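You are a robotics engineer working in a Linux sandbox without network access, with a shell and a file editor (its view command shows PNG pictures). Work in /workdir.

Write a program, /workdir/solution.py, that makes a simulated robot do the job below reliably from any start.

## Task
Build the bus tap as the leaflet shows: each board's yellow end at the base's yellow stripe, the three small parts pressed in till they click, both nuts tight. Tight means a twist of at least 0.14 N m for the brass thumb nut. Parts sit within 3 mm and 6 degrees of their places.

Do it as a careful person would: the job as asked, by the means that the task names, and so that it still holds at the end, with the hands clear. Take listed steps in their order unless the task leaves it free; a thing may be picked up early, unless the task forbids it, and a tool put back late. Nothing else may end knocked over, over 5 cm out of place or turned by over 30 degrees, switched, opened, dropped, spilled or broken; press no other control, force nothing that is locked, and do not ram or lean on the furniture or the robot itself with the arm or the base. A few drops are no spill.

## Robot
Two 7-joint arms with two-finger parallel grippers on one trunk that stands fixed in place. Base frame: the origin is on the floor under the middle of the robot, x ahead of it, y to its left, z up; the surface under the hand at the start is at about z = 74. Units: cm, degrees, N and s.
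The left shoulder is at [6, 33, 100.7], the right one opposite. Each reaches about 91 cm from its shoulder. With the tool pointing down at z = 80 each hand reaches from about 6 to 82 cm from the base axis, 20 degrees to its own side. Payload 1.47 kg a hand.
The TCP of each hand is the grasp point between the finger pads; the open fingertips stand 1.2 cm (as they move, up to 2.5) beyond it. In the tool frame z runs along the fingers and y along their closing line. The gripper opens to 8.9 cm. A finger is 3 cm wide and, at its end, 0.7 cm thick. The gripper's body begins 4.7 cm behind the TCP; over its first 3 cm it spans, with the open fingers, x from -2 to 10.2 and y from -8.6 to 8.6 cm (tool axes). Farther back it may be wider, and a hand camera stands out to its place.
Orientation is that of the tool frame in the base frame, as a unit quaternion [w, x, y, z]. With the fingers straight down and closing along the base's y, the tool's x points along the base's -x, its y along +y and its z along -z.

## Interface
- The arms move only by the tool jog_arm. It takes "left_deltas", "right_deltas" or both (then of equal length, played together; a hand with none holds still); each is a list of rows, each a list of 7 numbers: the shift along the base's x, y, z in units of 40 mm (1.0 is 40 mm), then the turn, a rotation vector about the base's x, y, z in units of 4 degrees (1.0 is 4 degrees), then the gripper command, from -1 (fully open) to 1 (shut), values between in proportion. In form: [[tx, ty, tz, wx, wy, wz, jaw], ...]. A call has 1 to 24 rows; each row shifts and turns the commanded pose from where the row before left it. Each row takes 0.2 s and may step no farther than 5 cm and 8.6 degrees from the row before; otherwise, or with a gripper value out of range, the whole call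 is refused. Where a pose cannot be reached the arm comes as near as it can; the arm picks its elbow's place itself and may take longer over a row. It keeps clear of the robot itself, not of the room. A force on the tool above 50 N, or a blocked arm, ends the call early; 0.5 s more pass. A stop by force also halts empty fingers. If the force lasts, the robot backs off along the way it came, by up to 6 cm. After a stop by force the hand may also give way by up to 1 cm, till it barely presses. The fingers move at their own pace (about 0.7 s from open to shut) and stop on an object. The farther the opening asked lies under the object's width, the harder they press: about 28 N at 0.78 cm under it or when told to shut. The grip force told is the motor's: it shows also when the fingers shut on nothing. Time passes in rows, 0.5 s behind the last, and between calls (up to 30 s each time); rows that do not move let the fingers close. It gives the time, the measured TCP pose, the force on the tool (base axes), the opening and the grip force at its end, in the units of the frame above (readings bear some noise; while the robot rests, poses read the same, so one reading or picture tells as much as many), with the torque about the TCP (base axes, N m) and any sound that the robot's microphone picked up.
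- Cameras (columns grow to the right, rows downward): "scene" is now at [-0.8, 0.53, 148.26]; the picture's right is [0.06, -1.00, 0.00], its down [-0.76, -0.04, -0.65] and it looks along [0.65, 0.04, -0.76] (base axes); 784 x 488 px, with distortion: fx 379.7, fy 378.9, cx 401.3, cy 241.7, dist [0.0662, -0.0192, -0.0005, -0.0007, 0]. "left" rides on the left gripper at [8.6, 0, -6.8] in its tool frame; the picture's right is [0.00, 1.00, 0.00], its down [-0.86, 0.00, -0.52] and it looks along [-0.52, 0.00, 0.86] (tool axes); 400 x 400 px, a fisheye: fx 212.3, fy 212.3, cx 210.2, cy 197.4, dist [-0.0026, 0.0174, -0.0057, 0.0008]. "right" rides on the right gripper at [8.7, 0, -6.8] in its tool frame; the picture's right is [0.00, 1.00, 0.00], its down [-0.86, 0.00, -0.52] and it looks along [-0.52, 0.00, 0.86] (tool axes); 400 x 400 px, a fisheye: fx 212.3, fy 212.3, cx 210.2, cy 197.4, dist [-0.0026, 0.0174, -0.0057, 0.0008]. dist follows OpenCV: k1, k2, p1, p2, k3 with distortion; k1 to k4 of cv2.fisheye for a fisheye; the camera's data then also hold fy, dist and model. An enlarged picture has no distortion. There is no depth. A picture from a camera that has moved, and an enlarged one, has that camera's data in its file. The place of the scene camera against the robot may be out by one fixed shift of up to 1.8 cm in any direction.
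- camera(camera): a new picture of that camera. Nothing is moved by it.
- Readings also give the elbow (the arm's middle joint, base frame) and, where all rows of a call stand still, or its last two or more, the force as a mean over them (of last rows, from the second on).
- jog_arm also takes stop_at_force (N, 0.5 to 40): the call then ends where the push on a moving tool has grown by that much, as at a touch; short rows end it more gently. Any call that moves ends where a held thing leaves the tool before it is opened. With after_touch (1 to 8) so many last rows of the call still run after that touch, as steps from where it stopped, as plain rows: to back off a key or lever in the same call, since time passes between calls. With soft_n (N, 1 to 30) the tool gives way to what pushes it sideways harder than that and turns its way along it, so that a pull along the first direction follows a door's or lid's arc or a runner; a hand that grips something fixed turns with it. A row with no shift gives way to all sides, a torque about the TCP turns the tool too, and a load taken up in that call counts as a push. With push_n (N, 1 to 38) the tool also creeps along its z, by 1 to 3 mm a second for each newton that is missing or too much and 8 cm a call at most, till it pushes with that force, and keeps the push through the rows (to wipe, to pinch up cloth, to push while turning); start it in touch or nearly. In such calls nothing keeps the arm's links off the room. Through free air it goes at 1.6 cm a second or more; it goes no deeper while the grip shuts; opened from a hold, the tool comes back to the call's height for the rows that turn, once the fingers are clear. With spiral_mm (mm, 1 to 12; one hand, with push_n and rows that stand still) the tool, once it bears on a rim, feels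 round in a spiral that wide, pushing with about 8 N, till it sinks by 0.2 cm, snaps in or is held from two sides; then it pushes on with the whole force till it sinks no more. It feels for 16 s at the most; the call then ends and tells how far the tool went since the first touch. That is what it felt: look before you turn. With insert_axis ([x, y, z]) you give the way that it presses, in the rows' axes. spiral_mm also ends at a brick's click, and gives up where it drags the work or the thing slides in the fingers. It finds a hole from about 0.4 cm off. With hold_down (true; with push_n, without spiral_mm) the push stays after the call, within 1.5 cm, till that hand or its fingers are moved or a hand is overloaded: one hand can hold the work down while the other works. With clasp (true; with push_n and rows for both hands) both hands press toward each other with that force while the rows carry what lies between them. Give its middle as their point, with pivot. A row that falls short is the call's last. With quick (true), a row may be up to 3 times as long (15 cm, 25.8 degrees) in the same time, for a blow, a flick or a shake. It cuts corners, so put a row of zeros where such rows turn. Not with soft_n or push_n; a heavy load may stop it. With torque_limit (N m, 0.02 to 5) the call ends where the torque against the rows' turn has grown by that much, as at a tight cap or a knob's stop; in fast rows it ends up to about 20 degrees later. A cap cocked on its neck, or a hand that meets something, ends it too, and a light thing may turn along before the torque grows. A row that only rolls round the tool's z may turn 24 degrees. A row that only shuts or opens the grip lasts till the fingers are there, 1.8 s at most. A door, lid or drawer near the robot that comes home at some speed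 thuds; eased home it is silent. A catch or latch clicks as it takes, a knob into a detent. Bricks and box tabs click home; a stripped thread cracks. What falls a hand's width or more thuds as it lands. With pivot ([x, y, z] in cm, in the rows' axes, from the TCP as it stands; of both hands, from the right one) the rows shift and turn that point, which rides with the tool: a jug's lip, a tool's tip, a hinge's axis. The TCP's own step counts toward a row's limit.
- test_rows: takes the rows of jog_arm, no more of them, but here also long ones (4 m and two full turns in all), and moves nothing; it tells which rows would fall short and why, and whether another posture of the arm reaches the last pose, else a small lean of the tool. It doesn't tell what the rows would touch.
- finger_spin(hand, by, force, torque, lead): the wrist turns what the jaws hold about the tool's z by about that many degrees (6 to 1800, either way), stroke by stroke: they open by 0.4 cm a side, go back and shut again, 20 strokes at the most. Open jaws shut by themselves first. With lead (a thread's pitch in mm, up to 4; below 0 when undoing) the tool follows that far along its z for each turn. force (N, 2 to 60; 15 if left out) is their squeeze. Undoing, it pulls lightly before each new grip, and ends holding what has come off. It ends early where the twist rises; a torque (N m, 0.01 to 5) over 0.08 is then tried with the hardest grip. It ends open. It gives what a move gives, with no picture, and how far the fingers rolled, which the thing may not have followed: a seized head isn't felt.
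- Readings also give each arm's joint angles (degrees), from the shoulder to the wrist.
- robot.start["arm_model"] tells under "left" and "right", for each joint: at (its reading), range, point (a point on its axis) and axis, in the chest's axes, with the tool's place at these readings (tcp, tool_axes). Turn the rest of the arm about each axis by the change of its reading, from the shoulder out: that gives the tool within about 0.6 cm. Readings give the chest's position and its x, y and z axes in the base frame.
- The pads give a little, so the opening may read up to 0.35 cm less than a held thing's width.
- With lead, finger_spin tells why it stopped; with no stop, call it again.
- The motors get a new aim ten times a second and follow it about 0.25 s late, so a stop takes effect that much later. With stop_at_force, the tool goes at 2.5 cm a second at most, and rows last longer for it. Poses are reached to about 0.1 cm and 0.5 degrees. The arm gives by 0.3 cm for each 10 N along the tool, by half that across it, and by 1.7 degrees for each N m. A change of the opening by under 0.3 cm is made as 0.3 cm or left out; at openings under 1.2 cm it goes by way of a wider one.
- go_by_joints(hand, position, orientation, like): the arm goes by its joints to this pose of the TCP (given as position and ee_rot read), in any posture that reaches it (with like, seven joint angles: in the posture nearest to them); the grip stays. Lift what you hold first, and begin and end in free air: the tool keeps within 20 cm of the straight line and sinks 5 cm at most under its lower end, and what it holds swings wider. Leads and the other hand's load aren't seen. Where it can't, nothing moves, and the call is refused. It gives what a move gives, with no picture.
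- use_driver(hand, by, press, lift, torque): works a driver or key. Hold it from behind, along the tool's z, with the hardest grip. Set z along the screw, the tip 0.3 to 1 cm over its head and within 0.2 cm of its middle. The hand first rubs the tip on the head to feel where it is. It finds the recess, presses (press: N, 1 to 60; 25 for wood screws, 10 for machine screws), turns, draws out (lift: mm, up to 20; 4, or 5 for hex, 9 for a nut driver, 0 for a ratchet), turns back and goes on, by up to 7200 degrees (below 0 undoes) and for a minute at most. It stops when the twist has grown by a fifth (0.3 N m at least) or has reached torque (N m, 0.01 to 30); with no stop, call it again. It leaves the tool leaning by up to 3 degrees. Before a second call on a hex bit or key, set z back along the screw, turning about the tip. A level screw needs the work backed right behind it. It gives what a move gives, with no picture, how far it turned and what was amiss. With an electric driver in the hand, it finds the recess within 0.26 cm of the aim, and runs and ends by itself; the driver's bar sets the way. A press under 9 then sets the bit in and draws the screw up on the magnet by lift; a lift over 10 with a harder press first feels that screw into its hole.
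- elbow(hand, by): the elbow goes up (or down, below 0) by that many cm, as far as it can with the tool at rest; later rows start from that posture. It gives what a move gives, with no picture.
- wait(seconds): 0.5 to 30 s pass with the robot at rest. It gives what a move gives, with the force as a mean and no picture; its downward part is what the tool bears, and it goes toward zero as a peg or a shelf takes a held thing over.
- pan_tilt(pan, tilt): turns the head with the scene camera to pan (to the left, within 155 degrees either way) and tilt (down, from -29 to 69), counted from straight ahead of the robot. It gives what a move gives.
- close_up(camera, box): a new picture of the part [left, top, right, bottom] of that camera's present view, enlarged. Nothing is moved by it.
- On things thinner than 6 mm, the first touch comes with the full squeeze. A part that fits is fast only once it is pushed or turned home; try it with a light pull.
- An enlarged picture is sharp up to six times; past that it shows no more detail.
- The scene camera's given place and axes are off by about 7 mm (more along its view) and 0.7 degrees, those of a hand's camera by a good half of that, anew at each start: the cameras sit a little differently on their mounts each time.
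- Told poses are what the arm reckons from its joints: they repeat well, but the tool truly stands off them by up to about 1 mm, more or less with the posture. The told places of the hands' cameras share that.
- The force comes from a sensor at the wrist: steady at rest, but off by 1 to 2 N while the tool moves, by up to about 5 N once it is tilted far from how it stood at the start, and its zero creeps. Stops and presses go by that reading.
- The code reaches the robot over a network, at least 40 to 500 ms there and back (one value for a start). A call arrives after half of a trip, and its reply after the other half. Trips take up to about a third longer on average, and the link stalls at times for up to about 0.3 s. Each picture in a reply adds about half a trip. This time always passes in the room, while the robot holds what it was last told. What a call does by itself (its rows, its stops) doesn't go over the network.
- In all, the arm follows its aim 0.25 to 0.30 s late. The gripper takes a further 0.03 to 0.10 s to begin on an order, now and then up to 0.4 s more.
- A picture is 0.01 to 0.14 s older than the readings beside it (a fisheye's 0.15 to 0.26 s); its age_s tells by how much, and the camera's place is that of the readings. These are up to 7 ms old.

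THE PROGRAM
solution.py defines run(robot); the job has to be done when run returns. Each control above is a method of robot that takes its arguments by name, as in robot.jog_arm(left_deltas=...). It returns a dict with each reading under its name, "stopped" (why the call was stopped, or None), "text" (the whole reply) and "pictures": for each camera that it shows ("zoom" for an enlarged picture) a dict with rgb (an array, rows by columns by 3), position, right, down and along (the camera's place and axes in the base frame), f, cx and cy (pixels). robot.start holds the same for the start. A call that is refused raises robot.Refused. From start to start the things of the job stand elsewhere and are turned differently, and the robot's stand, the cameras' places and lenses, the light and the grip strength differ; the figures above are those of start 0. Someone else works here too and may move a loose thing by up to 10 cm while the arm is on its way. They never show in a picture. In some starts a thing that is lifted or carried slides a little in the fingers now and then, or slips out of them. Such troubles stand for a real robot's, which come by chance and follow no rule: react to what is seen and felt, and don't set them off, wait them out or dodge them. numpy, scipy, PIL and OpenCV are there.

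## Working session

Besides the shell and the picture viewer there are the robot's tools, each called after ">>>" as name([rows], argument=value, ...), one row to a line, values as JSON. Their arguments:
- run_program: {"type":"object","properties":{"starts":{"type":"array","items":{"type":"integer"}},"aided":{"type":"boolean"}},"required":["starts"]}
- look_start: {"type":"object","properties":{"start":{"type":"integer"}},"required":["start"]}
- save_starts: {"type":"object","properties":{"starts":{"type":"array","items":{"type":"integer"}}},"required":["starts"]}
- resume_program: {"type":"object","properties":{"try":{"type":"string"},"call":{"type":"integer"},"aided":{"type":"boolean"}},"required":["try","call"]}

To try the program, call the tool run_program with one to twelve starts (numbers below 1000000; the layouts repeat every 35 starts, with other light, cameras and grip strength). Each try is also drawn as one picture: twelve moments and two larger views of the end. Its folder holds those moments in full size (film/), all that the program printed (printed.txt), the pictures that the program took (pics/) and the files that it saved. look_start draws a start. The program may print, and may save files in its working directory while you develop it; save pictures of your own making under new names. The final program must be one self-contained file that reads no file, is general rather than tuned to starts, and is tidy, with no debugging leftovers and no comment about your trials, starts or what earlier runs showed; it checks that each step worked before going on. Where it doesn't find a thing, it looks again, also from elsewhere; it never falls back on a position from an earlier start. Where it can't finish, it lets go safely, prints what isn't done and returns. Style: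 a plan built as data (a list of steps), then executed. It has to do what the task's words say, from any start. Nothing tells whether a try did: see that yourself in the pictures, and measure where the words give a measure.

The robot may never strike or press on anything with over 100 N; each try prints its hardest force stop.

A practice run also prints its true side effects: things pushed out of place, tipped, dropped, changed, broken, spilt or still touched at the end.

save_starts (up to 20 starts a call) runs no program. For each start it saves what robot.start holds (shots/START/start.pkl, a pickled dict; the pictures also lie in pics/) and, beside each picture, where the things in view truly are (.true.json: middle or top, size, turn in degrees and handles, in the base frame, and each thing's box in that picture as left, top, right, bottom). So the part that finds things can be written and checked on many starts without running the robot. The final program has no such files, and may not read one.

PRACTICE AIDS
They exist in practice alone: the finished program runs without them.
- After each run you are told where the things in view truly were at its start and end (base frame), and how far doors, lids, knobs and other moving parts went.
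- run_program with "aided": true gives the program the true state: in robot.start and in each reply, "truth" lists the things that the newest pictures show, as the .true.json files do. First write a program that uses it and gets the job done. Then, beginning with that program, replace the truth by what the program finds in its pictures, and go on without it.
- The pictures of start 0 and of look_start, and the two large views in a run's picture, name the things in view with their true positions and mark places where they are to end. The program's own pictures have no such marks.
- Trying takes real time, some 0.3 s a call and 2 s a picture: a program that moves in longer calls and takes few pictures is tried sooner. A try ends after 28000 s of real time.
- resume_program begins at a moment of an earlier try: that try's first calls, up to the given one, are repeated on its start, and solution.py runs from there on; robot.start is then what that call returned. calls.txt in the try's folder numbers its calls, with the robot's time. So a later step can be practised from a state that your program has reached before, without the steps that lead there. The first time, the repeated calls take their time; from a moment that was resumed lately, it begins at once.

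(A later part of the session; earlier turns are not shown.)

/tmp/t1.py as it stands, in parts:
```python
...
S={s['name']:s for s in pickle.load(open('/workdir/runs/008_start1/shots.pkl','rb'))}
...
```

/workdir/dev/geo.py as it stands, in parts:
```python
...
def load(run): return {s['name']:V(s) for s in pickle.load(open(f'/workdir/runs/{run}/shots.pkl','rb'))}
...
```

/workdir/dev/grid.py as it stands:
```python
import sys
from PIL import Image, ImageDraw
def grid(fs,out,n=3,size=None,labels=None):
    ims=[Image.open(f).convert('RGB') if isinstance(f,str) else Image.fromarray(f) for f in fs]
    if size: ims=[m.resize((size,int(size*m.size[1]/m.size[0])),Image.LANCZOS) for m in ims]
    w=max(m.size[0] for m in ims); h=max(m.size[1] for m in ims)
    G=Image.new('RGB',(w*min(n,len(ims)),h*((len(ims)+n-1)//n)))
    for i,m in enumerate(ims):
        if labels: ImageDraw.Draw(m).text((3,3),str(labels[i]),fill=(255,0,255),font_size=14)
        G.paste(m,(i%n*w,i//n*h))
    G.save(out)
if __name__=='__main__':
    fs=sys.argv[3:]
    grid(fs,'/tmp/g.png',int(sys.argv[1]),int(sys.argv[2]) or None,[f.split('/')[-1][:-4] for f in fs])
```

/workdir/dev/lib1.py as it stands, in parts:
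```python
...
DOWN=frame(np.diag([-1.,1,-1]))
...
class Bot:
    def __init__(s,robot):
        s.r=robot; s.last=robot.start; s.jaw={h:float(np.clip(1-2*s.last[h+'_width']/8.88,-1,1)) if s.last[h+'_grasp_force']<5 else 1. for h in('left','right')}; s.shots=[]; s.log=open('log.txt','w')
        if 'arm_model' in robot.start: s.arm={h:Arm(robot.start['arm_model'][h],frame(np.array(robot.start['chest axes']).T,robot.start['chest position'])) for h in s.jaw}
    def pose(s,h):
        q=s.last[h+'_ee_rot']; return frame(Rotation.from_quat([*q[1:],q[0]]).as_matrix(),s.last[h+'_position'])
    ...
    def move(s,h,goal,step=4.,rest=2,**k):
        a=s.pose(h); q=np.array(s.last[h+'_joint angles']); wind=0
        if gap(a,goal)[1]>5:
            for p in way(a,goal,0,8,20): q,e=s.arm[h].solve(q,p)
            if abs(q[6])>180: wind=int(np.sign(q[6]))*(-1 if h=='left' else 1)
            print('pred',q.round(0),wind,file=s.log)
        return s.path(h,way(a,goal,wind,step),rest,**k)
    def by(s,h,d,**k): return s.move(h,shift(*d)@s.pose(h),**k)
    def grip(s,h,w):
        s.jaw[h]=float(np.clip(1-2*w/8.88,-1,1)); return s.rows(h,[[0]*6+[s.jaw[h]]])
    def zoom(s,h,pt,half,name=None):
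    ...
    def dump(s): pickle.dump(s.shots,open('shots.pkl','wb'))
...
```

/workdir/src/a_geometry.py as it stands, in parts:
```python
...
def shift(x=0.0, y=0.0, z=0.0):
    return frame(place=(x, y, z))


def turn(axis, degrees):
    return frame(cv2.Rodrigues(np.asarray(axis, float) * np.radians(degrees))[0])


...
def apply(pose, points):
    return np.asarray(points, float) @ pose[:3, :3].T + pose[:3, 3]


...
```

```bash
cd /workdir; cat solution.py | tail -40; cat dev/geo.py | head -120; ls runs/008_start1 runs/008_start1/film | head -80; python3 -c "
import json
for t in json.load(open('shots/1/pics/000_scene.true.json')) if True else []: print(t)
" | cut -c1-300
```

```text
        K=s.r.start['pictures'].get('scene') or s.r.camera(camera='scene')['pictures']['scene']; ax=np.array([K['right'],K['down'],K['along']])
        v=ax@(np.array(pt)-K['position']); u=K['cx']+K['f']*v[0]/v[2]; w=K['cy']+K['f']*v[1]/v[2]; hp=K['f']*half/v[2]
        r=s.r.close_up(camera='scene',box=[int(u-hp),int(w-hp),int(u+hp),int(w+hp)]); Image.fromarray(r['pictures']['zoom']['rgb'][:,148:636]).save(name+'.png'); return r
    def dump(s): pickle.dump(s.shots,open('shots.pkl','wb'))
def look(b,h,pt,yaw,dist,half,name,pitch=0,roll=0,a=(-.4,0,.917)):
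    R=turn(Z,yaw)@DOWN@turn(Y,pitch)@turn(X,roll)
    b.move(h,shift(*pt)@R@shift(*-(np.array([8.65,0,-6.85])+unit(a)*dist)))
    return b.zoom(h,pt,half,name)
def run(robot):
    b=Bot(robot)
    b.move('right',shift(40,-40,105)@turn(Z,-45)@DOWN)
    h='left'; B=np.array([54.,-1,77])
    V=[(0,0,0,22),(30,0,0,28),(60,20,0,22),(60,-20,0,24),(90,0,20,23),(90,0,-20,23),(135,0,0,22),(180,0,0,22),(270,0,0,22)]
    for i,(yaw,p,r,d) in enumerate(V):
        look(b,h,B,yaw,d,8.5,f'base{i}',p,r)
        b.zoom(h,B+[0,4.3,1.5],4.3,f'baseA{i}')
        b.zoom(h,B+[0,-4.3,1.5],4.3,f'baseB{i}')
    b.move(h,shift(50,10,95)@turn(Z,150)@DOWN)
    for i,(yaw,p,r,d) in enumerate([(120,0,0,16),(90,20,0,17),(45,-20,0,19),(0,0,15,17)]):
        look(b,h,[47,14.7,74.6],yaw,d,6,f'brown{i}',p,r)
    b.move(h,shift(38,10,88)@turn(Z,90)@DOWN)
    for i,w in enumerate([8.9,5.6,3,1.2]):
        b.grip(h,w); b.zoom(h,apply(b.pose(h),[0,0,.5]),w/2+2,f'fing{i}')
    b.grip(h,8.9)
    b.move(h,shift(40,40,105)@turn(Z,45)@DOWN)
    h='right'
    for i,(yaw,p,r,d) in enumerate([(0,0,0,22),(-45,20,0,22),(-90,-20,0,24),(-135,0,15,23),(-200,0,0,23)]):
        look(b,h,B,yaw,d,8.5,f'rbase{i}',p,r)
    b.move(h,shift(45,-15,95)@turn(Z,-135)@DOWN)
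    for i,(yaw,p,r,d) in enumerate([(-135,0,0,16),(-90,-25,0,19),(-45,30,0,20),(-10,0,0,16)]):
        look(b,h,[35.5,-24.3,75.2],yaw,d,3,f'spacer{i}',p,r)
    for i,(yaw,p,r,d) in enumerate([(-10,0,0,18),(-45,35,0,20),(-90,35,0,20),(-135,0,0,18)]):
        look(b,h,[42.1,-2.8,75.0],yaw,d,2.4,f'red{i}',p,r)
    b.move(h,shift(52,-15,92)@turn(Z,-135)@DOWN)
    for i,(yaw,p,r,d) in enumerate([(-180,0,0,20),(-90,-20,0,21),(-45,30,0,22),(-10,0,0,20)]):
        look(b,h,[57.7,-21,74.8],yaw,d,2,f'purple{i}',p,r)
        b.zoom(h,[57.3,-13.6,75.2],2.4,f'blue{i}')
    for i,(yaw,p,r,d) in enumerate([(-10,0,0,23),(-90,-15,0,23),(-135,25,0,25)]):
        look(b,h,[61.9,-4.9,74.9],yaw,d,2,f'nut{i}',p,r)
    b.dump()
"""measure the geometry by multi-view edge fit"""
import pickle, sys
exec(open('/workdir/src/a_geometry.py').read()); exec(open('/workdir/src/b_shape.py').read())
sys.path.insert(0,'/workdir/dev'); from grid import grid
class V:
    def __init__(s,shot):
        p=shot['pic']; s.name=shot['name']; s.hand=shot['hand']; s.rgb=p['rgb']; s.img=cv2.GaussianBlur(p['rgb'].astype(np.float32),(0,0),.7)
        R=np.column_stack([p['right'],p['down'],p['along']]); U,_,W=np.linalg.svd(R)
        s.told=frame(U@W,p['position']); s.f=p['f']; s.c=np.array([p['cx'],p['cy']]); s.pose=s.told; s.tcp=frame(shot['tcp'][1],shot['tcp'][0]); s.width=shot['width']
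    def px(s,P,pose=None):
        v=apply(inverse(s.pose if pose is None else pose),P); return s.c+s.f*v[:,:2]/v[:,2:]
def find(view,u,n,L):
    t=np.arange(-L-1,L+1.01,.5); tang=n[:,::-1]*[1,-1]
    prof=0
    for k in(-1.5,0,1.5):
        q=(u[:,None]+t[None,:,None]*n[:,None]+k*tang[:,None]).astype(np.float32)
        prof=prof+cv2.remap(view.img,q[...,0],q[...,1],cv2.INTER_CUBIC,borderMode=cv2.BORDER_REPLICATE)/3
    g=np.linalg.norm(prof[:,2:]-prof[:,:-2],axis=2); t=t[1:-1]
    pk=(g[:,1:-1]>=g[:,:-2])&(g[:,1:-1]>g[:,2:])&(g[:,1:-1]>4)
    sc=pk*np.sqrt(g[:,1:-1])*np.exp(-.5*(t[1:-1]/(.5*L))**2)
    i=sc.argmax(1)+1; r=np.arange(len(u)); a,b,c=g[r,i-1],g[r,i],g[r,i+1]
    off=t[i]+.25*(a-c)/np.minimum(a-2*b+c,-1e-6)
    return off,np.where(sc.max(1)>0,b,0)
def vis(shape,eye):
    edges=shape.edges; sight=unit(eye-edges[:,:3]); one,two=(sight*edges[:,6:9]).sum(1),(sight*edges[:,9:12]).sum(1)
    rim=(one>0)!=(two>0); shown=rim|((np.minimum(one,two)>.15)&(edges[:,13]==0))
    out=unit(np.where(rim,abs(two),1)[:,None]*edges[:,6:9]+np.where(rim,abs(one),1)[:,None]*edges[:,9:12])
    P=edges[:,:3]+edges[:,12:13]*out
    idx=np.nonzero(shown)[0]; idx=idx[~shape.hides(P[idx],eye)]
    return idx,out[idx]
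def fingers(w):
    s=Shape(); tip=2.5-5.3+np.sqrt(5.3**2-(w/2-.95)**2)
    for k in(-1,1):
        a,b=sorted([k*w/2,k*(w/2+.7)]); s.solid(oblong(-1.5,1.5,a,b),tip-3.9,tip)
        a,b=sorted([k*w/2,k*(w/2+1.4)]); s.solid(oblong(-1.1,1.1,a,b),-5,tip-.7)
    return s
def solve(objs,P,free,cams,Ls,camfree=True,verbose=True,bias=False):
    """objs: list of dict(build,pose,views); P params dict; cams: hand->4x4"""
    hands=list(cams)
    for L in Ls:
        J=[];r=[];w=[];nv=len(free)+6*len(objs)+6*len(hands); stats=[]
        for oi,o in enumerate(objs):
            sh=o['build'](P); ds=[]
            for k in free:
                Q=dict(P); Q[k]+=1e-4; s2=o['build'](Q)
                ds.append(s2.edges if s2.edges.shape==sh.edges.shape else sh.edges)
            for v in o['views']:
                v.pose=v.told@cams[v.hand]; T=inverse(v.pose)@o['pose']; eye=inverse(T)[:3,3]
                idx,out=vis(sh,eye); p=sh.edges[idx,:3]+sh.edges[idx,12:13]*out
                c=apply(T,p); u=v.c+v.f*c[:,:2]/c[:,2:]
                ok=(u>5).all(1)&(u<np.array(v.rgb.shape[1::-1])-5).all(1)
                if not o.get('nofing'): ok&=~fingers(v.width).moved(v.tcp).hides(apply(o['pose'],p),v.told[:3,3],.4 if not o.get('held') else .08)
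                idx,out,p,c,u=idx[ok],out[ok],p[ok],c[ok],u[ok]
                if len(u)<5: continue
                c2=c+1e-3*sh.edges[idx,3:6]@T[:3,:3].T; n=unit((v.c+v.f*c2[:,:2]/c2[:,2:]-u)[:,::-1]*[1,-1])
                off,st=find(v,u,n,L)
                gc=v.f/c[:,2:]*np.column_stack([n,-(n*c[:,:2]).sum(1)/c[:,2]]); go=gc@T[:3,:3]
                j=np.zeros((len(u),nv))
                for ki,e in enumerate(ds): j[:,ki]=(((e[idx,:3]+e[idx,12:13]*out)-p)*go).sum(1)/1e-4
                a=len(free)+6*oi; j[:,a:a+6]=np.hstack([np.cross(p,go),go])
                a=len(free)+6*len(objs)+6*hands.index(v.hand); j[:,a:a+6]=-np.hstack([np.cross(c,gc),gc])
                J.append(j); r.append(off); w.append(np.minimum(st/20,1)); v.dbg=(u,n,off,st)
                stats.append((v.name,np.median(abs(off[st>0])) if (st>0).any() else 9))
        J=np.vstack(J); r=np.concatenate(r); w=np.concatenate(w)
        reg=np.r_[np.full(len(free),30.),np.full(6*len(objs),1.),np.tile([1e4]*3+[10]*3,len(hands))*(1 if camfree else 1e9)]
        d=np.zeros(nv)
        for it in range(5):
            e=r-J@d; ww=w/(1+(e/max(.5,L/5*(.7**it)))**2)
            d=np.linalg.solve(J.T@(J*ww[:,None])+np.diag(reg),J.T@(ww*r))
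        for ki,k in enumerate(free): P[k]+=d[ki]
        for oi,o in enumerate(objs): a=len(free)+6*oi; o['pose']=o['pose']@nudge(d[a:a+6])
        for hi,h in enumerate(hands): a=len(free)+6*len(objs)+6*hi; cams[h]=cams[h]@nudge(d[a:a+6])
    if verbose:
        print(' '.join(f'{n}:{m:.2f}' for n,m in stats))
        print({k:round(float(P[k]),3) for k in free})
        for h in hands: s=as_step(cams[h]); print(h,np.degrees(s[:3]).round(3),s[3:].round(3))
        for o in objs: print(o['pose'][:3,3].round(3),Rotation.from_matrix(o['pose'][:3,:3]).as_euler('ZYX',degrees=True).round(2))
def draw(views,n=4,k=1):
    out=[]
    for v in views:
        im=cv2.resize(v.rgb,None,fx=k,fy=k,interpolation=cv2.INTER_CUBIC); u,nn,off,st=v.dbg
        for a,o,s in zip(u,off,st): cv2.circle(im,tuple((((a+.5)*k-.5)*8).round().astype(int)),6,(0,255,0) if s>0 and abs(o)<1 else (255,0,0),-1,cv2.LINE_AA,3)
        out.append(im)
    grid(out,'/tmp/g.png',n,None,[v.name for v in views])
def load(run): return {s['name']:V(s) for s in pickle.load(open(f'/workdir/runs/{run}/shots.pkl','rb'))}
def board(P,kind):
    s=Shape(.2); t=P['t']
    s.prism(oblong(P['x0'],P['x1'],-P['hw'],P['hw']),0,t)
    s.edge([P['yel'],-P['hw'],t],[P['yel'],P['hw'],t],Z,Z)
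    for a in(-1,1):
        for b in(-1,1): s.mark(ring(a*P['px'],b*P['py'],P['hr'],12),t)
    if kind=='black':
        for c in('s1','s2'):
            for a,b in((P['a0'],P['a1']),(P['b0'],P['b1'])):
                s.prism(oblong(P[c]+a,P[c]+b,-P['sw'],P['sw']),t,P['sh'],foot=False)
                s.mark(oblong(P[c]+a+P['rim'],P[c]+b-P['rim'],-P['sw']+P['rim'],P['sw']-P['rim']),P['sh'])
    if kind=='green':
        s.prism(oblong(P['g']-P['gl'],P['g']+P['gl'],-P['gw'],P['gw']),t,P['gh'])
        s.mark(oblong(P['g']-P['gl']+P['grim'],P['g']+P['gl']-P['grim'],-P['gw']+P['grim'],P['gw']-P['grim']),P['gh'])
    if kind=='brown':
        s.prism(oblong(P['k']-P['kl'],P['k']+P['kl'],P['ky']-P['kw'],P['ky']+P['kw']),t,P['kh'])
        for a in(-1,0,1): s.mark(ring(P['k']+a*P['ks'],P['ky'],P['kr'],12),P['kh'])
    return s
def base(P):
    s=Shape(.25)
    s.prism(oblong(P['bx']-P['bl'],P['bx']+P['bl'],-P['bw'],P['bw']),-P['bt'],0,rounding=P['br'],foot=False)
    s.mark(oblong(P['y0'],P['y1'],-P['yw'],P['yw']),0)
    for a in(-1,1):
        for b in(-1,1):
            x,y=a*P['qx'],b*P['qy']
            s.prism(ring(x,y,P['hex'],6,P['hexa']),0,P['hexh'])
            tall=a==b; top=P['tall'] if tall else P['short']
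            s.prism(ring(x,y,P['pr']),P['hexh'],top-(.1 if tall else .4),top=False,foot=False)
            s.mark(ring(x,y,P['tr'] if tall else P['sr'],10),top)
    return s
P=dict(t=.16,x0=-5.6,x1=5.,hw=2.8,yel=-4.95,px=4.3,py=2.,hr=.33,s1=-1.7,s2=1.75,a0=-1.42,a1=.22,b0=.27,b1=1.42,sw=.66,sh=.96,rim=.13,g=1.5,gl=1.08,gw=.66,gh=.96,grim=.13,
 k=0,kl=1.4,ky=0,kw=.5,kh=1.5,ks=.9,kr=.22,bx=0,bl=7.5,bw=4.5,bt=.8,br=.1,y0=-7.35,y1=-5.9,yw=4.05,qx=4.3,qy=2.,hex=.5,hexa=30,hexh=.6,tall=7.25,short=6.6,pr=.25,tr=.17,sr=.1)
def module(P):
    s=Shape(.12); s.prism(oblong(-P['ml'],P['ml'],-P['mw'],P['mw']),P['m0'],P['m1'],rounding=P['mr'])
    for a,b in((P['n0'],P['n1']),(P['n2'],P['n3'])):
runs/008_start1:
base0.png
base1.png
base2.png
base3.png
base4.png
base5.png
base6.png
base7.png
base8.png
baseA0.png
baseA1.png
baseA2.png
baseA3.png
baseA4.png
baseA5.png
baseA6.png
baseA7.png
baseA8.png
baseB0.png
baseB1.png
baseB2.png
baseB3.png
baseB4.png
baseB5.png
baseB6.png
baseB7.png
baseB8.png
blue0.png
blue1.png
blue2.png
blue3.png
brown0.png
brown1.png
brown2.png
brown3.png
calls.txt
film
film.png
fing0.png
fing1.png
fing2.png
fing3.png
log.txt
nut0.png
nut1.png
nut2.png
pics
printed.txt
purple0.png
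purple1.png
purple2.png
purple3.png
rbase0.png
rbase1.png
rbase2.png
rbase3.png
rbase4.png
red0.png
red1.png
red2.png
red3.png
shots.pkl
solution.py
spacer0.png
spacer1.png
spacer2.png
spacer3.png

runs/008_start1/film:
00_0s.png
01_12s.png
02_25s.png
03_36s.png
04_50s.png
05_67s.png
06_85s.png
07_98s.png
08_110s.png
09_125s.png
time_s
things
```

>>> look_start(start=1)

```text
clock: 0.0
left_position: [35.84, 15.71, 109.29]
left_ee_rot: [0.0, 0.0, 1.0, 0.0]
left_contact_force: [0.0, 0.0, 0.0]
left_wrist_torque: [0.0, 0.0, 0.0]
left_width: 8.87
left_grasp_force: 0.0
left_joint angles: [61.4, -28.6, -23.4, 120.5, -10.9, 86.1, -138.6]
left_elbow: [3.09, 42.59, 128.71]
right_position: [41.02, -21.57, 107.78]
right_ee_rot: [0.0, 0.001, 1.0, -0.001]
right_contact_force: [0.0, 0.0, 0.0]
right_wrist_torque: [0.0, 0.0, 0.0]
right_width: 8.87
right_grasp_force: 0.1
right_joint angles: [78.5, -33.8, -44.5, 118.8, -23.1, 87.1, -139.3]
right_elbow: [7.02, -46.69, 127.1]
chest position: [0.01, -0.0, 100.7]
chest axes: [[1.0, 0.0004, 0.0], [-0.0004, 1.0, 0.0], [0.0, 0.0, 1.0]]
head pan, tilt: [8.5, 57.8]
pictures: runs/009_start1/pics/000_scene.png, runs/009_start1/pics/000_right.png, runs/009_start1/pics/000_left.png
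```

View /workdir/runs/009_start1/pics/000_scene.png

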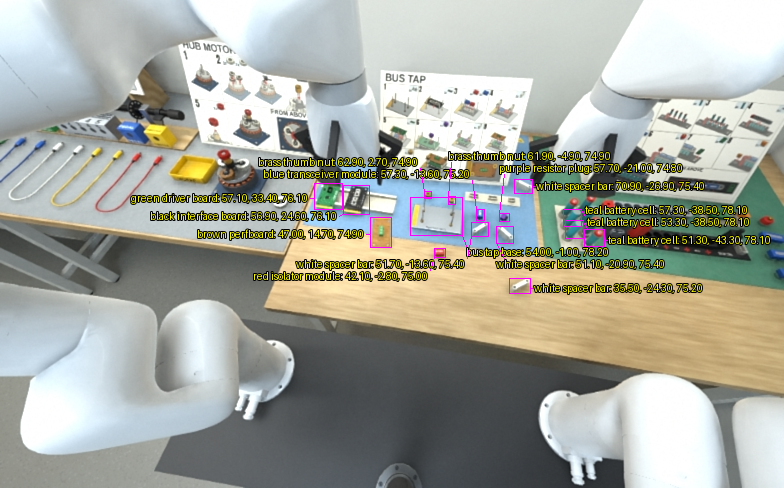

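```bash
cd /workdir; python3 -c "
import json
d=json.load(open('shots/1/pics/000_scene.true.json'))
for t in d['things']: print(t)
" | cut -c1-260; cat runs/008_start1/log.txt | head -5 | cut -c1-400
```

```text
{'name': 'bus tap base', 'centre': [54.0, -1.0, 78.2], 'size': [15.0, 9.0, 8.0], 'yaw': -90.0, 'tilt': 0, 'foot_top_z': [74.2, 82.2], 'box': [410, 197, 462, 235]}
{'name': 'black interface board', 'centre': [56.9, 24.6, 76.1], 'size': [10.6, 5.6, 1.0], 'yaw': -1.0, 'tilt': 0, 'foot_top_z': [75.6, 76.6], 'box': [343, 185, 369, 214]}
{'name': 'green driver board', 'centre': [57.1, 33.4, 76.1], 'size': [10.6, 5.6, 1.0], 'yaw': -1.0, 'tilt': 0, 'foot_top_z': [75.6, 76.6], 'box': [314, 183, 342, 209]}
{'name': 'brown perfboard', 'centre': [47.0, 14.7, 74.9], 'size': [10.6, 5.6, 1.5], 'yaw': -172.0, 'tilt': 0, 'foot_top_z': [74.2, 75.7], 'box': [370, 217, 391, 247]}
{'name': 'white spacer bar', 'centre': [70.9, -26.9, 75.4], 'size': [1.2, 5.1, 2.4], 'yaw': -30.0, 'tilt': 0, 'foot_top_z': [74.2, 76.6], 'box': [514, 179, 532, 193]}
{'name': 'white spacer bar', 'centre': [51.1, -20.9, 75.4], 'size': [1.2, 5.1, 2.4], 'yaw': -44.0, 'tilt': 0, 'foot_top_z': [74.2, 76.6], 'box': [496, 226, 513, 243]}
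{'name': 'white spacer bar', 'centre': [51.7, -13.6, 75.4], 'size': [1.2, 5.1, 2.4], 'yaw': 43.0, 'tilt': 0, 'foot_top_z': [74.2, 76.6], 'box': [471, 222, 488, 236]}
{'name': 'white spacer bar', 'centre': [35.5, -24.3, 75.2], 'size': [1.2, 5.1, 2.4], 'yaw': 36.0, 'tilt': 0, 'foot_top_z': [74.0, 76.4], 'box': [509, 278, 530, 293]}
{'name': 'blue transceiver module', 'centre': [57.3, -13.6, 75.2], 'size': [2.8, 2.0, 2.0], 'yaw': 178.0, 'tilt': 0, 'foot_top_z': [74.2, 76.2], 'box': [476, 209, 484, 220]}
{'name': 'red isolator module', 'centre': [42.1, -2.8, 75.0], 'size': [2.8, 2.0, 2.0], 'yaw': -79.0, 'tilt': 0, 'foot_top_z': [74.0, 76.0], 'box': [434, 248, 445, 257]}
{'name': 'purple resistor plug', 'centre': [57.7, -21.0, 74.8], 'size': [2.0, 1.3, 2.0], 'yaw': 154.0, 'tilt': 90, 'foot_top_z': [74.2, 75.5], 'box': [499, 213, 509, 221]}
{'name': 'brass thumb nut', 'centre': [62.9, 2.7, 74.9], 'size': [2.1, 2.1, 1.4], 'yaw': -33.0, 'tilt': 0, 'foot_top_z': [74.2, 75.6], 'box': [424, 191, 431, 198]}
{'name': 'brass thumb nut', 'centre': [61.9, -4.9, 74.9], 'size': [2.1, 2.1, 1.4], 'yaw': -8.0, 'tilt': 0, 'foot_top_z': [74.2, 75.6], 'box': [448, 196, 455, 204]}
{'name': 'teal battery cell', 'centre': [53.3, -38.5, 78.1], 'size': [2.1, 2.1, 7.0], 'yaw': -90.0, 'tilt': 180, 'foot_top_z': [74.6, 81.6], 'box': [565, 220, 583, 238]}
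{'name': 'teal battery cell', 'centre': [57.3, -38.5, 78.1], 'size': [2.1, 2.1, 7.0], 'yaw': -90.0, 'tilt': 180, 'foot_top_z': [74.6, 81.6], 'box': [563, 209, 581, 226]}
{'name': 'teal battery cell', 'centre': [51.3, -43.3, 78.1], 'size': [2.1, 2.1, 7.0], 'yaw': -90.0, 'tilt': 0, 'foot_top_z': [74.6, 81.6], 'box': [584, 229, 604, 246]}
pred [  55.  -44.  -47.  126.  -30.   88. -116.] 0
 t 2.4 right [39.93, -40.01, 104.99] F [-0.1, 0.0, -0.1] T [0.0, -0.01, 0.0] w 8.87 0.0 q [54.0, -43.9, -46.3, 126.3, -30.3, 87.5, -116.7] el [-1.3, -49.51, 124.3]  {'left_mean force': [0.3, -0.06, 0.06], 'right_mean force': [-0.23, -0.67, -0.07]}
 t 5.1 left [53.81, -1.02, 90.29] F [0.3, -0.1, -0.1] T [-0.01, 0.05, -0.02] w 8.87 0.1 q [56.5, 27.9, -25.8, 93.2, 13.4, 62.1, -153.0] el [17.81, 19.39, 124.41]  {'left_mean force': [0.66, -0.64, -0.21], 'right_mean force': [-0.12, -0.07, 0.06]}
pred [  63.   24.  -31.   90.   13.   69. -121.] 0
 t 8.5 left [51.82, -2.21, 95.89] F [0.4, -0.3, 0.2] T [0.04, 0.06, -0.01] w 8.87 0.0 q [63.6, 24.4, -32.2, 90.0, 13.3, 69.6, -121.0] el [15.7, 19.81, 125.51]  {'left_mean force': [0.09, -0.26, 0.3], 'right_mean force': [-0.1, -0.11, 0.12]}
```

```bash
cd /workdir; ls runs/007_start1/*.png runs/006_start0/*.png runs/005_start0/*.png | tr '\n' ' '
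```

```text
runs/005_start0/base0.png runs/005_start0/base1.png runs/005_start0/base2.png runs/005_start0/baseA0.png runs/005_start0/baseA1.png runs/005_start0/baseA2.png runs/005_start0/baseB0.png runs/005_start0/baseB1.png runs/005_start0/baseB2.png runs/005_start0/black0.png runs/005_start0/black1.png runs/005_start0/black2.png runs/005_start0/black3.png runs/005_start0/blackS0.png runs/005_start0/blackS1.png runs/005_start0/blackS2.png runs/005_start0/blackS3.png runs/005_start0/blue0.png runs/005_start0/blue1.png runs/005_start0/blue2.png runs/005_start0/brown0.png runs/005_start0/brown1.png runs/005_start0/brown2.png runs/005_start0/film.png runs/005_start0/green0.png runs/005_start0/green1.png runs/005_start0/green2.png runs/005_start0/green3.png runs/005_start0/greenS0.png runs/005_start0/greenS1.png runs/005_start0/greenS2.png runs/005_start0/greenS3.png runs/005_start0/nut0.png runs/005_start0/nut1.png runs/005_start0/nut2.png runs/005_start0/purple0.png runs/005_start0/purple1.png runs/005_start0/purple2.png runs/005_start0/purpleR0.png runs/005_start0/purpleR1.png runs/005_start0/purpleR2.png runs/005_start0/red0.png runs/005_start0/red1.png runs/005_start0/red2.png runs/005_start0/spacer0.png runs/005_start0/spacer1.png runs/005_start0/spacer2.png runs/006_start0/film.png runs/006_start0/front0.png runs/006_start0/front1.png runs/006_start0/front2.png runs/006_start0/front4.png runs/006_start0/front5.6.png runs/006_start0/front7.png runs/006_start0/front8.9.png runs/006_start0/frontwide.png runs/006_start0/own0.png runs/006_start0/own2.png runs/006_start0/own8.9.png runs/006_start0/side0.png runs/006_start0/side2.png runs/006_start0/side8.9.png runs/006_start0/sidewide.png runs/007_start1/base0.png runs/007_start1/base1.png runs/007_start1/base2.png runs/007_start1/base3.png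 runs/007_start1/base4.png runs/007_start1/base5.png runs/007_start1/base6.png runs/007_start1/base7.png runs/007_start1/baseA0.png runs/007_start1/baseA1.png runs/007_start1/baseA2.png runs/007_start1/baseA3.png runs/007_start1/baseA4.png runs/007_start1/baseA5.png runs/007_start1/baseA6.png runs/007_start1/baseA7.png runs/007_start1/baseB0.png runs/007_start1/baseB1.png runs/007_start1/baseB2.png runs/007_start1/baseB3.png runs/007_start1/baseB4.png runs/007_start1/baseB5.png runs/007_start1/baseB6.png runs/007_start1/baseB7.png runs/007_start1/film.png 
```

```bash
cd /workdir; python3 dev/grid.py 4 330 runs/005_start0/{black0,black1,black2,black3,green0,green1,brown1,purple1}.png runs/006_start0/{front2,front5.6,side2,front8.9}.png
```

```text
(no output)
```

View /tmp/g.png

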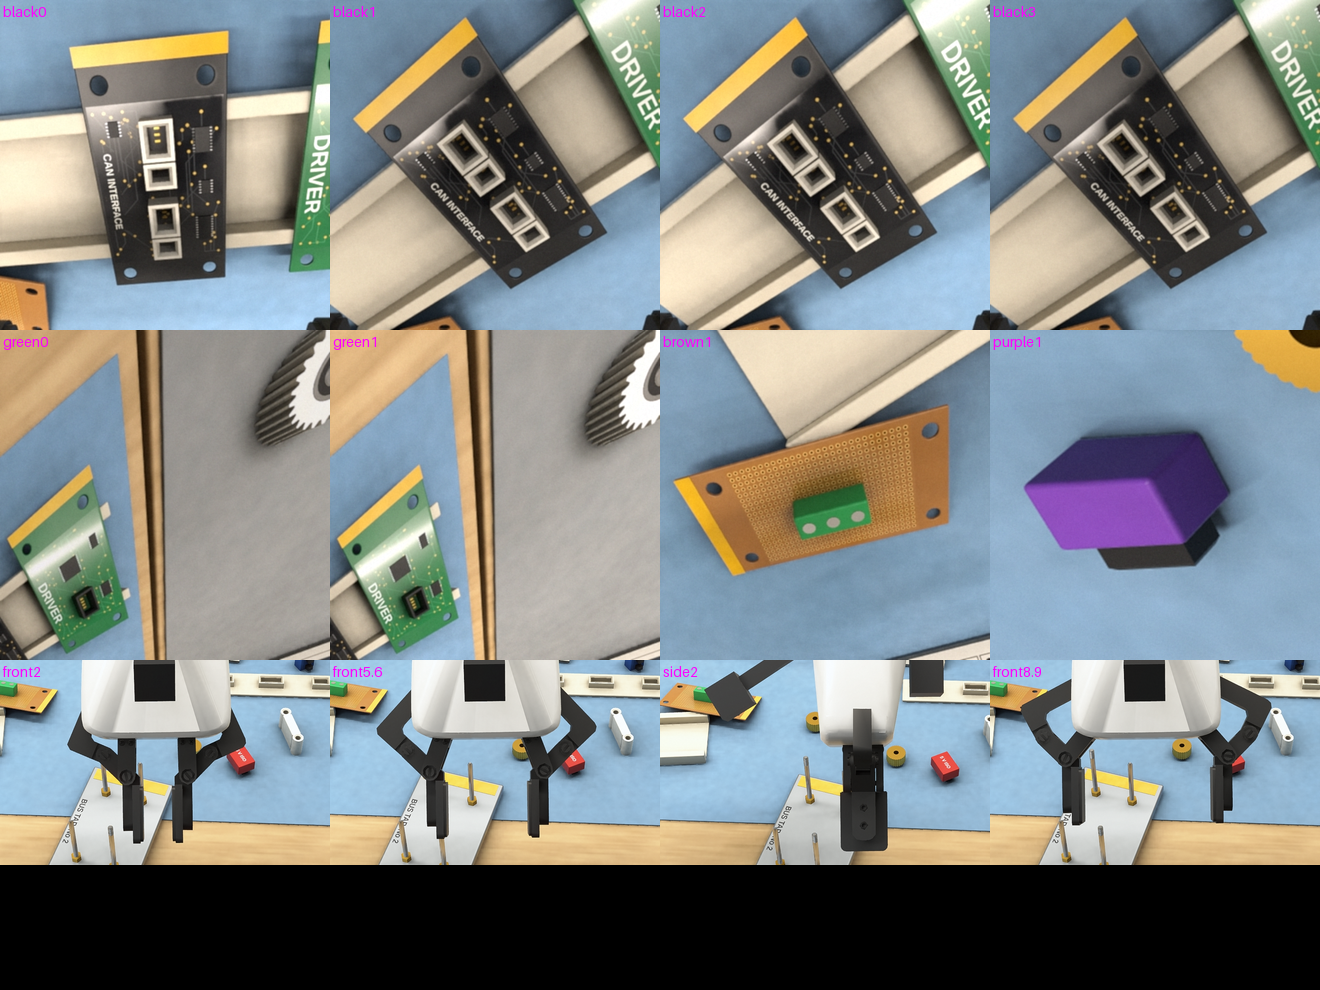

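```bash
cd /workdir; export OPENBLAS_NUM_THREADS=1; python3 /tmp/t1.py | cut -c1-100; cp /tmp/t1.py dev/t1.py
cat >> dev/lib1.py <<'EOF'
def tipz(w): return 2.5-5.3+np.sqrt(5.3**2-(w/2-.95)**2)
def P(x,y,z,yaw=0): return shift(x,y,z)@turn(Z,yaw)
def truth(b,*names):
    r=b.r.camera(camera='scene')
    for t in r.get('truth',[]):
        if any(n in t['name'] for n in names): print('   ',t['name'],t['centre'],t['yaw'],t['tilt'],t['foot_top_z'],file=b.log,flush=True)
def say(b,*a): print('##',*a,file=b.log,flush=True)
def over(b,h,T,z=90):
    a=b.pose(h)
    if a[2,3]<z-.5: b.move(h,shift(0,0,z-a[2,3])@a,rest=0)
    b.move(h,shift(0,0,z-T[2,3])@T,rest=0)
def pick(b,h,T,w):
    b.grip(h,min(8.88,w+1.4)); over(b,h,T); b.move(h,shift(0,0,2.5)@T,rest=0); b.move(h,T,stop_at_force=6,step=.5); b.grip(h,0); b.by(h,[0,0,3],step=1)
def creep(b,h,d,n,**k):
    for i in range(n):
        r=b.by(h,d,rest=3,**k)
        if 'ound' in r['text'] or 'click' in r['text']: say(b,r['text'][:300])
        if r['stopped']: break
EOF
sed -i 's/s.last=r$/s.last=r; snd=[l for l in r["text"].split("\\n") if "sound" in l.lower() or "heard" in l.lower() or "click" in l.lower()]/; s/,{k:r\[k\] for k in keys} or .., *file/,{k:r[k] for k in keys if h in k or "mean" not in k} or "",snd or "",file/; s/,.q.,r\[h+._joint angles.\],.el.,r\[h+._elbow.\]//' dev/lib1.py
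cat > /tmp/exp.py <<'EOF'
def run(robot):
    b=Bot(robot)
    B=P(54,-1,75.2,-90)
    b.move('right',shift(40,-40,105)@turn(Z,-45)@DOWN)
    h='left'
    G=shift(0,0,tipz(5.6)-.35)@turn(Z,180)@DOWN
    say(b,'black'); pick(b,h,P(57.21,24.6,75.6,-1)@G,5.6)
    b.zoom(h,apply(b.pose(h),[0,0,2]),6,'a_held')
    T=B@shift(0,0,7.6)@G; over(b,h,T); b.move(h,T); b.zoom(h,apply(b.pose(h),[0,0,2]),6,'a_over')
    r=b.move(h,B@shift(0,0,.4)@G,stop_at_force=5,step=.5); print(r['text'])
    b.r.wait(seconds=1); creep(b,h,[0,0,0],1)
    b.zoom(h,apply(b.pose(h),[0,0,2]),6,'a_down')
    b.grip(h,6.8); b.by(h,[0,0,10]); truth(b,'base','black')
    b.move(h,shift(40,40,105)@turn(Z,45)@DOWN)
    h='right'
    for name,S,x,k in(('blue',P(57.3,-13.6,75.2,178),-1.79,0),('red',P(42.1,-2.8,75.0,-79),1.62,0)):
        G=shift(0,0,tipz(2)-.05)@turn(Z,k)@DOWN
        say(b,name); pick(b,h,S@G,2)
        b.zoom(h,apply(b.pose(h),[0,0,2]),3,name+'_held')
        T=B@shift(x,0,.6+.98+1.3)@G; over(b,h,T); b.move(h,T); b.zoom(h,apply(b.pose(h),[0,0,2.5]),3,name+'_over')
        r=b.by(h,[0,0,-1.5],stop_at_force=4,step=.1); print(r['text'][:300])
        for i in range(10):
            r=b.by(h,[0,0,-.1],rest=3)
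            if r[h+'_contact_force'][2]>30: break
        b.zoom(h,apply(b.pose(h),[0,0,2.5]),3,name+'_down')
        b.grip(h,3.2); b.by(h,[0,0,8]); truth(b,'base','black',name); b.zoom(h,apply(B,[x,0,2]),4,name+'_after')
    b.dump()
EOF
cat src/a_geometry.py dev/lib1.py /tmp/exp.py > solution.py; grep -n "print(what" solution.py
```

```text
base0 0.07 | 0.90 [54.21 -1.05 75.07] [-0. -0.  1.] -90 [0.9  0.98] | 0.65 [54.2  -1.06 75.07] [0. 0
base6 0.06 | 0.86 [53.74 -0.94 75.11] [ 0. -0.  1.] -90 [0.97 0.97] | 0.64 [53.74 -0.95 75.12] [-0. 
brown1 0.03 | 0.81 [46.62 14.7  73.94] [0. 0. 1.] -172 [0.91 0.88] | 0.63 [46.61 14.7  73.93] [-0. -
red0 0.15 | 0.91 [42.13 -2.93 75.  ] [-0.  0.  1.] -79 [0.98 1.  ] 0.45| 0.91 [42.13 -2.93 75.  ] [ 
blue0 0.15 | 0.84 [ 57.41 -13.54  75.14] [-0.  0.  1.] -2 [0.88 0.92] -0.43| 0.83 [ 57.43 -13.55  75
blue2 0.15 | 0.90 [ 57.11 -13.67  75.02] [-0. -0.  1.] -1 [0.88 0.93] -0.54| 0.90 [ 57.11 -13.67  75
purple0 0.14 | 0.84 [ 57.82 -21.03  74.75] [0. 1. 0.] 154 [0.86 0.99] | 0.84 [ 57.82 -21.03  74.75] 
purple2 0.13 | 0.92 [ 57.8  -20.94  75.14] [-0. -0.  1.] -26 [0.71 1.  ] | 0.92 [ 57.8  -20.94  75.1
spacer0 0.06 | 0.71 [ 35.61 -24.14  75.37] [0. 0. 1.] 36 [0.76 0.86] | 0.68 [ 35.61 -24.14  75.37] [
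spacer2 0.05 | 0.86 [ 35.44 -24.4   75.45] [-0. -0.  1.] 36 [0.67 1.  ] | 0.86 [ 35.44 -24.4   75.45
nut0 0.05 | 0.94 [61.96 -5.13 74.86] [-0.  0.  1.] -149 [0.62 0.99] | 0.94 [61.97 -5.14 74.84] [ 0. 
nut2 0.05 | 0.78 [62.03 -4.83 74.95] [ 0. -0.  1.] 60 [0.62 0.5 ] | 0.78 [62.03 -4.83 74.95] [0. 0. 
120:        print(what,'t',r['clock'],h,r[h+'_position'],'F',r[h+'_contact_force'],'T',r[h+'_wrist_torque'],'w',r[h+'_width'],r[h+'_grasp_force'],r['stopped'] or '',{k:r[k] for k in keys if h in k or "mean" not in k} or "",snd or "",file=s.log,flush=True)
```

>>> run_program(starts=[1], aided=true)

```text
start 1: the program ran to its end; ended at 124 s after 75 calls; force stops 0; side effects: none; picture: runs/010_start1/film.png
truly, at the start (base frame, cm): bus tap base middle [54.0, -1.0, 78.2], turned -90.0 degrees; black interface board middle [56.9, 24.6, 76.1], turned -1.0 degrees; green driver board middle [57.1, 33.4, 76.1], turned -1.0 degrees; brown perfboard middle [47.0, 14.7, 74.9], turned -172.0 degrees; white spacer bar middle [70.9, -26.9, 75.4], turned -30.0 degrees; white spacer bar middle [51.1, -20.9, 75.4], turned -44.0 degrees; white spacer bar middle [51.7, -13.6, 75.4], turned 43.0 degrees; white spacer bar middle [35.5, -24.3, 75.2], turned 36.0 degrees; blue transceiver module middle [57.3, -13.6, 75.2], turned 178.0 degrees; red isolator module middle [42.1, -2.8, 75.0], turned -79.0 degrees; purple resistor plug middle [57.7, -21.0, 74.8], turned 154.0 degrees; brass thumb nut middle [62.9, 2.7, 74.9], turned -33.0 degrees; brass thumb nut middle [61.9, -4.9, 74.9], turned -8.0 degrees; teal battery cell middle [53.3, -38.5, 78.1], turned -90.0 degrees; teal battery cell middle [57.3, -38.5, 78.1], turned -90.0 degrees; teal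 battery cell middle [51.3, -43.3, 78.1], turned -90.0 degrees
truly, at the end (base frame, cm): bus tap base middle [54.0, -1.0, 78.2], turned -90.0 degrees; black interface board middle [53.9, -0.6, 76.3], turned -90.0 degrees; green driver board middle [57.1, 33.4, 76.1], turned -1.0 degrees; brown perfboard middle [47.0, 14.7, 74.9], turned -172.0 degrees; white spacer bar middle [70.9, -26.9, 75.4], turned -30.0 degrees; white spacer bar middle [51.1, -20.9, 75.4], turned -44.0 degrees; white spacer bar middle [51.7, -13.6, 75.4], turned 43.0 degrees; white spacer bar middle [35.5, -24.3, 75.2], turned 36.0 degrees; blue transceiver module middle [59.4, -17.8, 75.2], turned 160.0 degrees; red isolator module middle [54.0, -2.5, 77.8], turned -90.0 degrees; purple resistor plug middle [57.7, -21.0, 74.8], turned 154.0 degrees; brass thumb nut middle [62.9, 2.7, 74.9], turned -33.0 degrees; brass thumb nut middle [61.9, -4.9, 74.9], turned -8.0 degrees; module stand middle [64.8, -17.6, 74.8], turned -90.0 degrees; leaflet middle [79.4, -0.8, 87.5], turned -87.0 degrees; board rest middle [57.2, 24.6, 74.9], turned -91.0 degrees
clock: 27.8
left_position: [53.98, -1.04, 77.58]
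left_ee_rot: [0.002, -0.705, 0.71, -0.002]
left_contact_force: [-0.4, -1.8, 0.6]
left_mean force: [-0.98, -1.86, 2.71]
left_wrist_torque: [0.01, -0.01, 0.01]
left_width: 5.6
left_grasp_force: 27.8
left_joint angles: [42.8, 36.7, -8.6, 99.1, 7.1, 44.5, -59.5]
left_elbow: [22.38, 18.79, 121.09]
right_position: [39.95, -39.99, 105.0]
right_ee_rot: [0.002, 0.382, 0.924, -0.001]
right_contact_force: [-0.4, 0.2, 0.0]
right_mean force: [-0.33, 0.03, 0.07]
right_wrist_torque: [-0.03, -0.06, 0.0]
right_width: 8.87
right_grasp_force: 0.0
right_joint angles: [54.0, -43.8, -46.2, 126.3, -30.3, 87.5, -116.7]
right_elbow: [-1.3, -49.51, 124.4]
left joints allow a turn about the tool's z of: [150.0, -260.0]
chest position: [0.01, -0.0, 100.7]
chest axes: [[1.0, 0.0, 0.0], [0.0, 1.0, 0.0], [0.0, 0.0, 1.0]]
head pan, tilt: [8.5, 57.8]
stopped in row 17 (left hand): the force on the tool changed by as much as was asked; the commanded pose now lies on the row's line, as far along as the tool got
clock: 63.2
left_position: [39.96, 39.98, 104.93]
left_ee_rot: [-0.001, -0.382, 0.924, 0.001]
left_contact_force: [0.4, -0.2, -0.3]
left_mean force: [0.34, -0.29, -0.1]
left_wrist_torque: [0.03, 0.05, 0.0]
left_width: 6.76
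left_grasp_force: 0.1
left_joint angles: [26.4, -30.6, -29.6, 127.6, -14.7, 8
clock: 103.0
left_position: [39.96, 39.98, 104.93]
left_ee_rot: [-0.001, -0.382, 0.924, 0.001]
left_contact_force: [0.4, -0.1, 0.3]
left_wrist_torque: [0.01, 0.06, -0.01]
left_width: 6.76
left_grasp_force: 0.1
left_joint angles: [26.4, -30.6, -29.6, 127.6, -14.7, 80.0, -132.2]
left_elbow: [-2.69, 40
```

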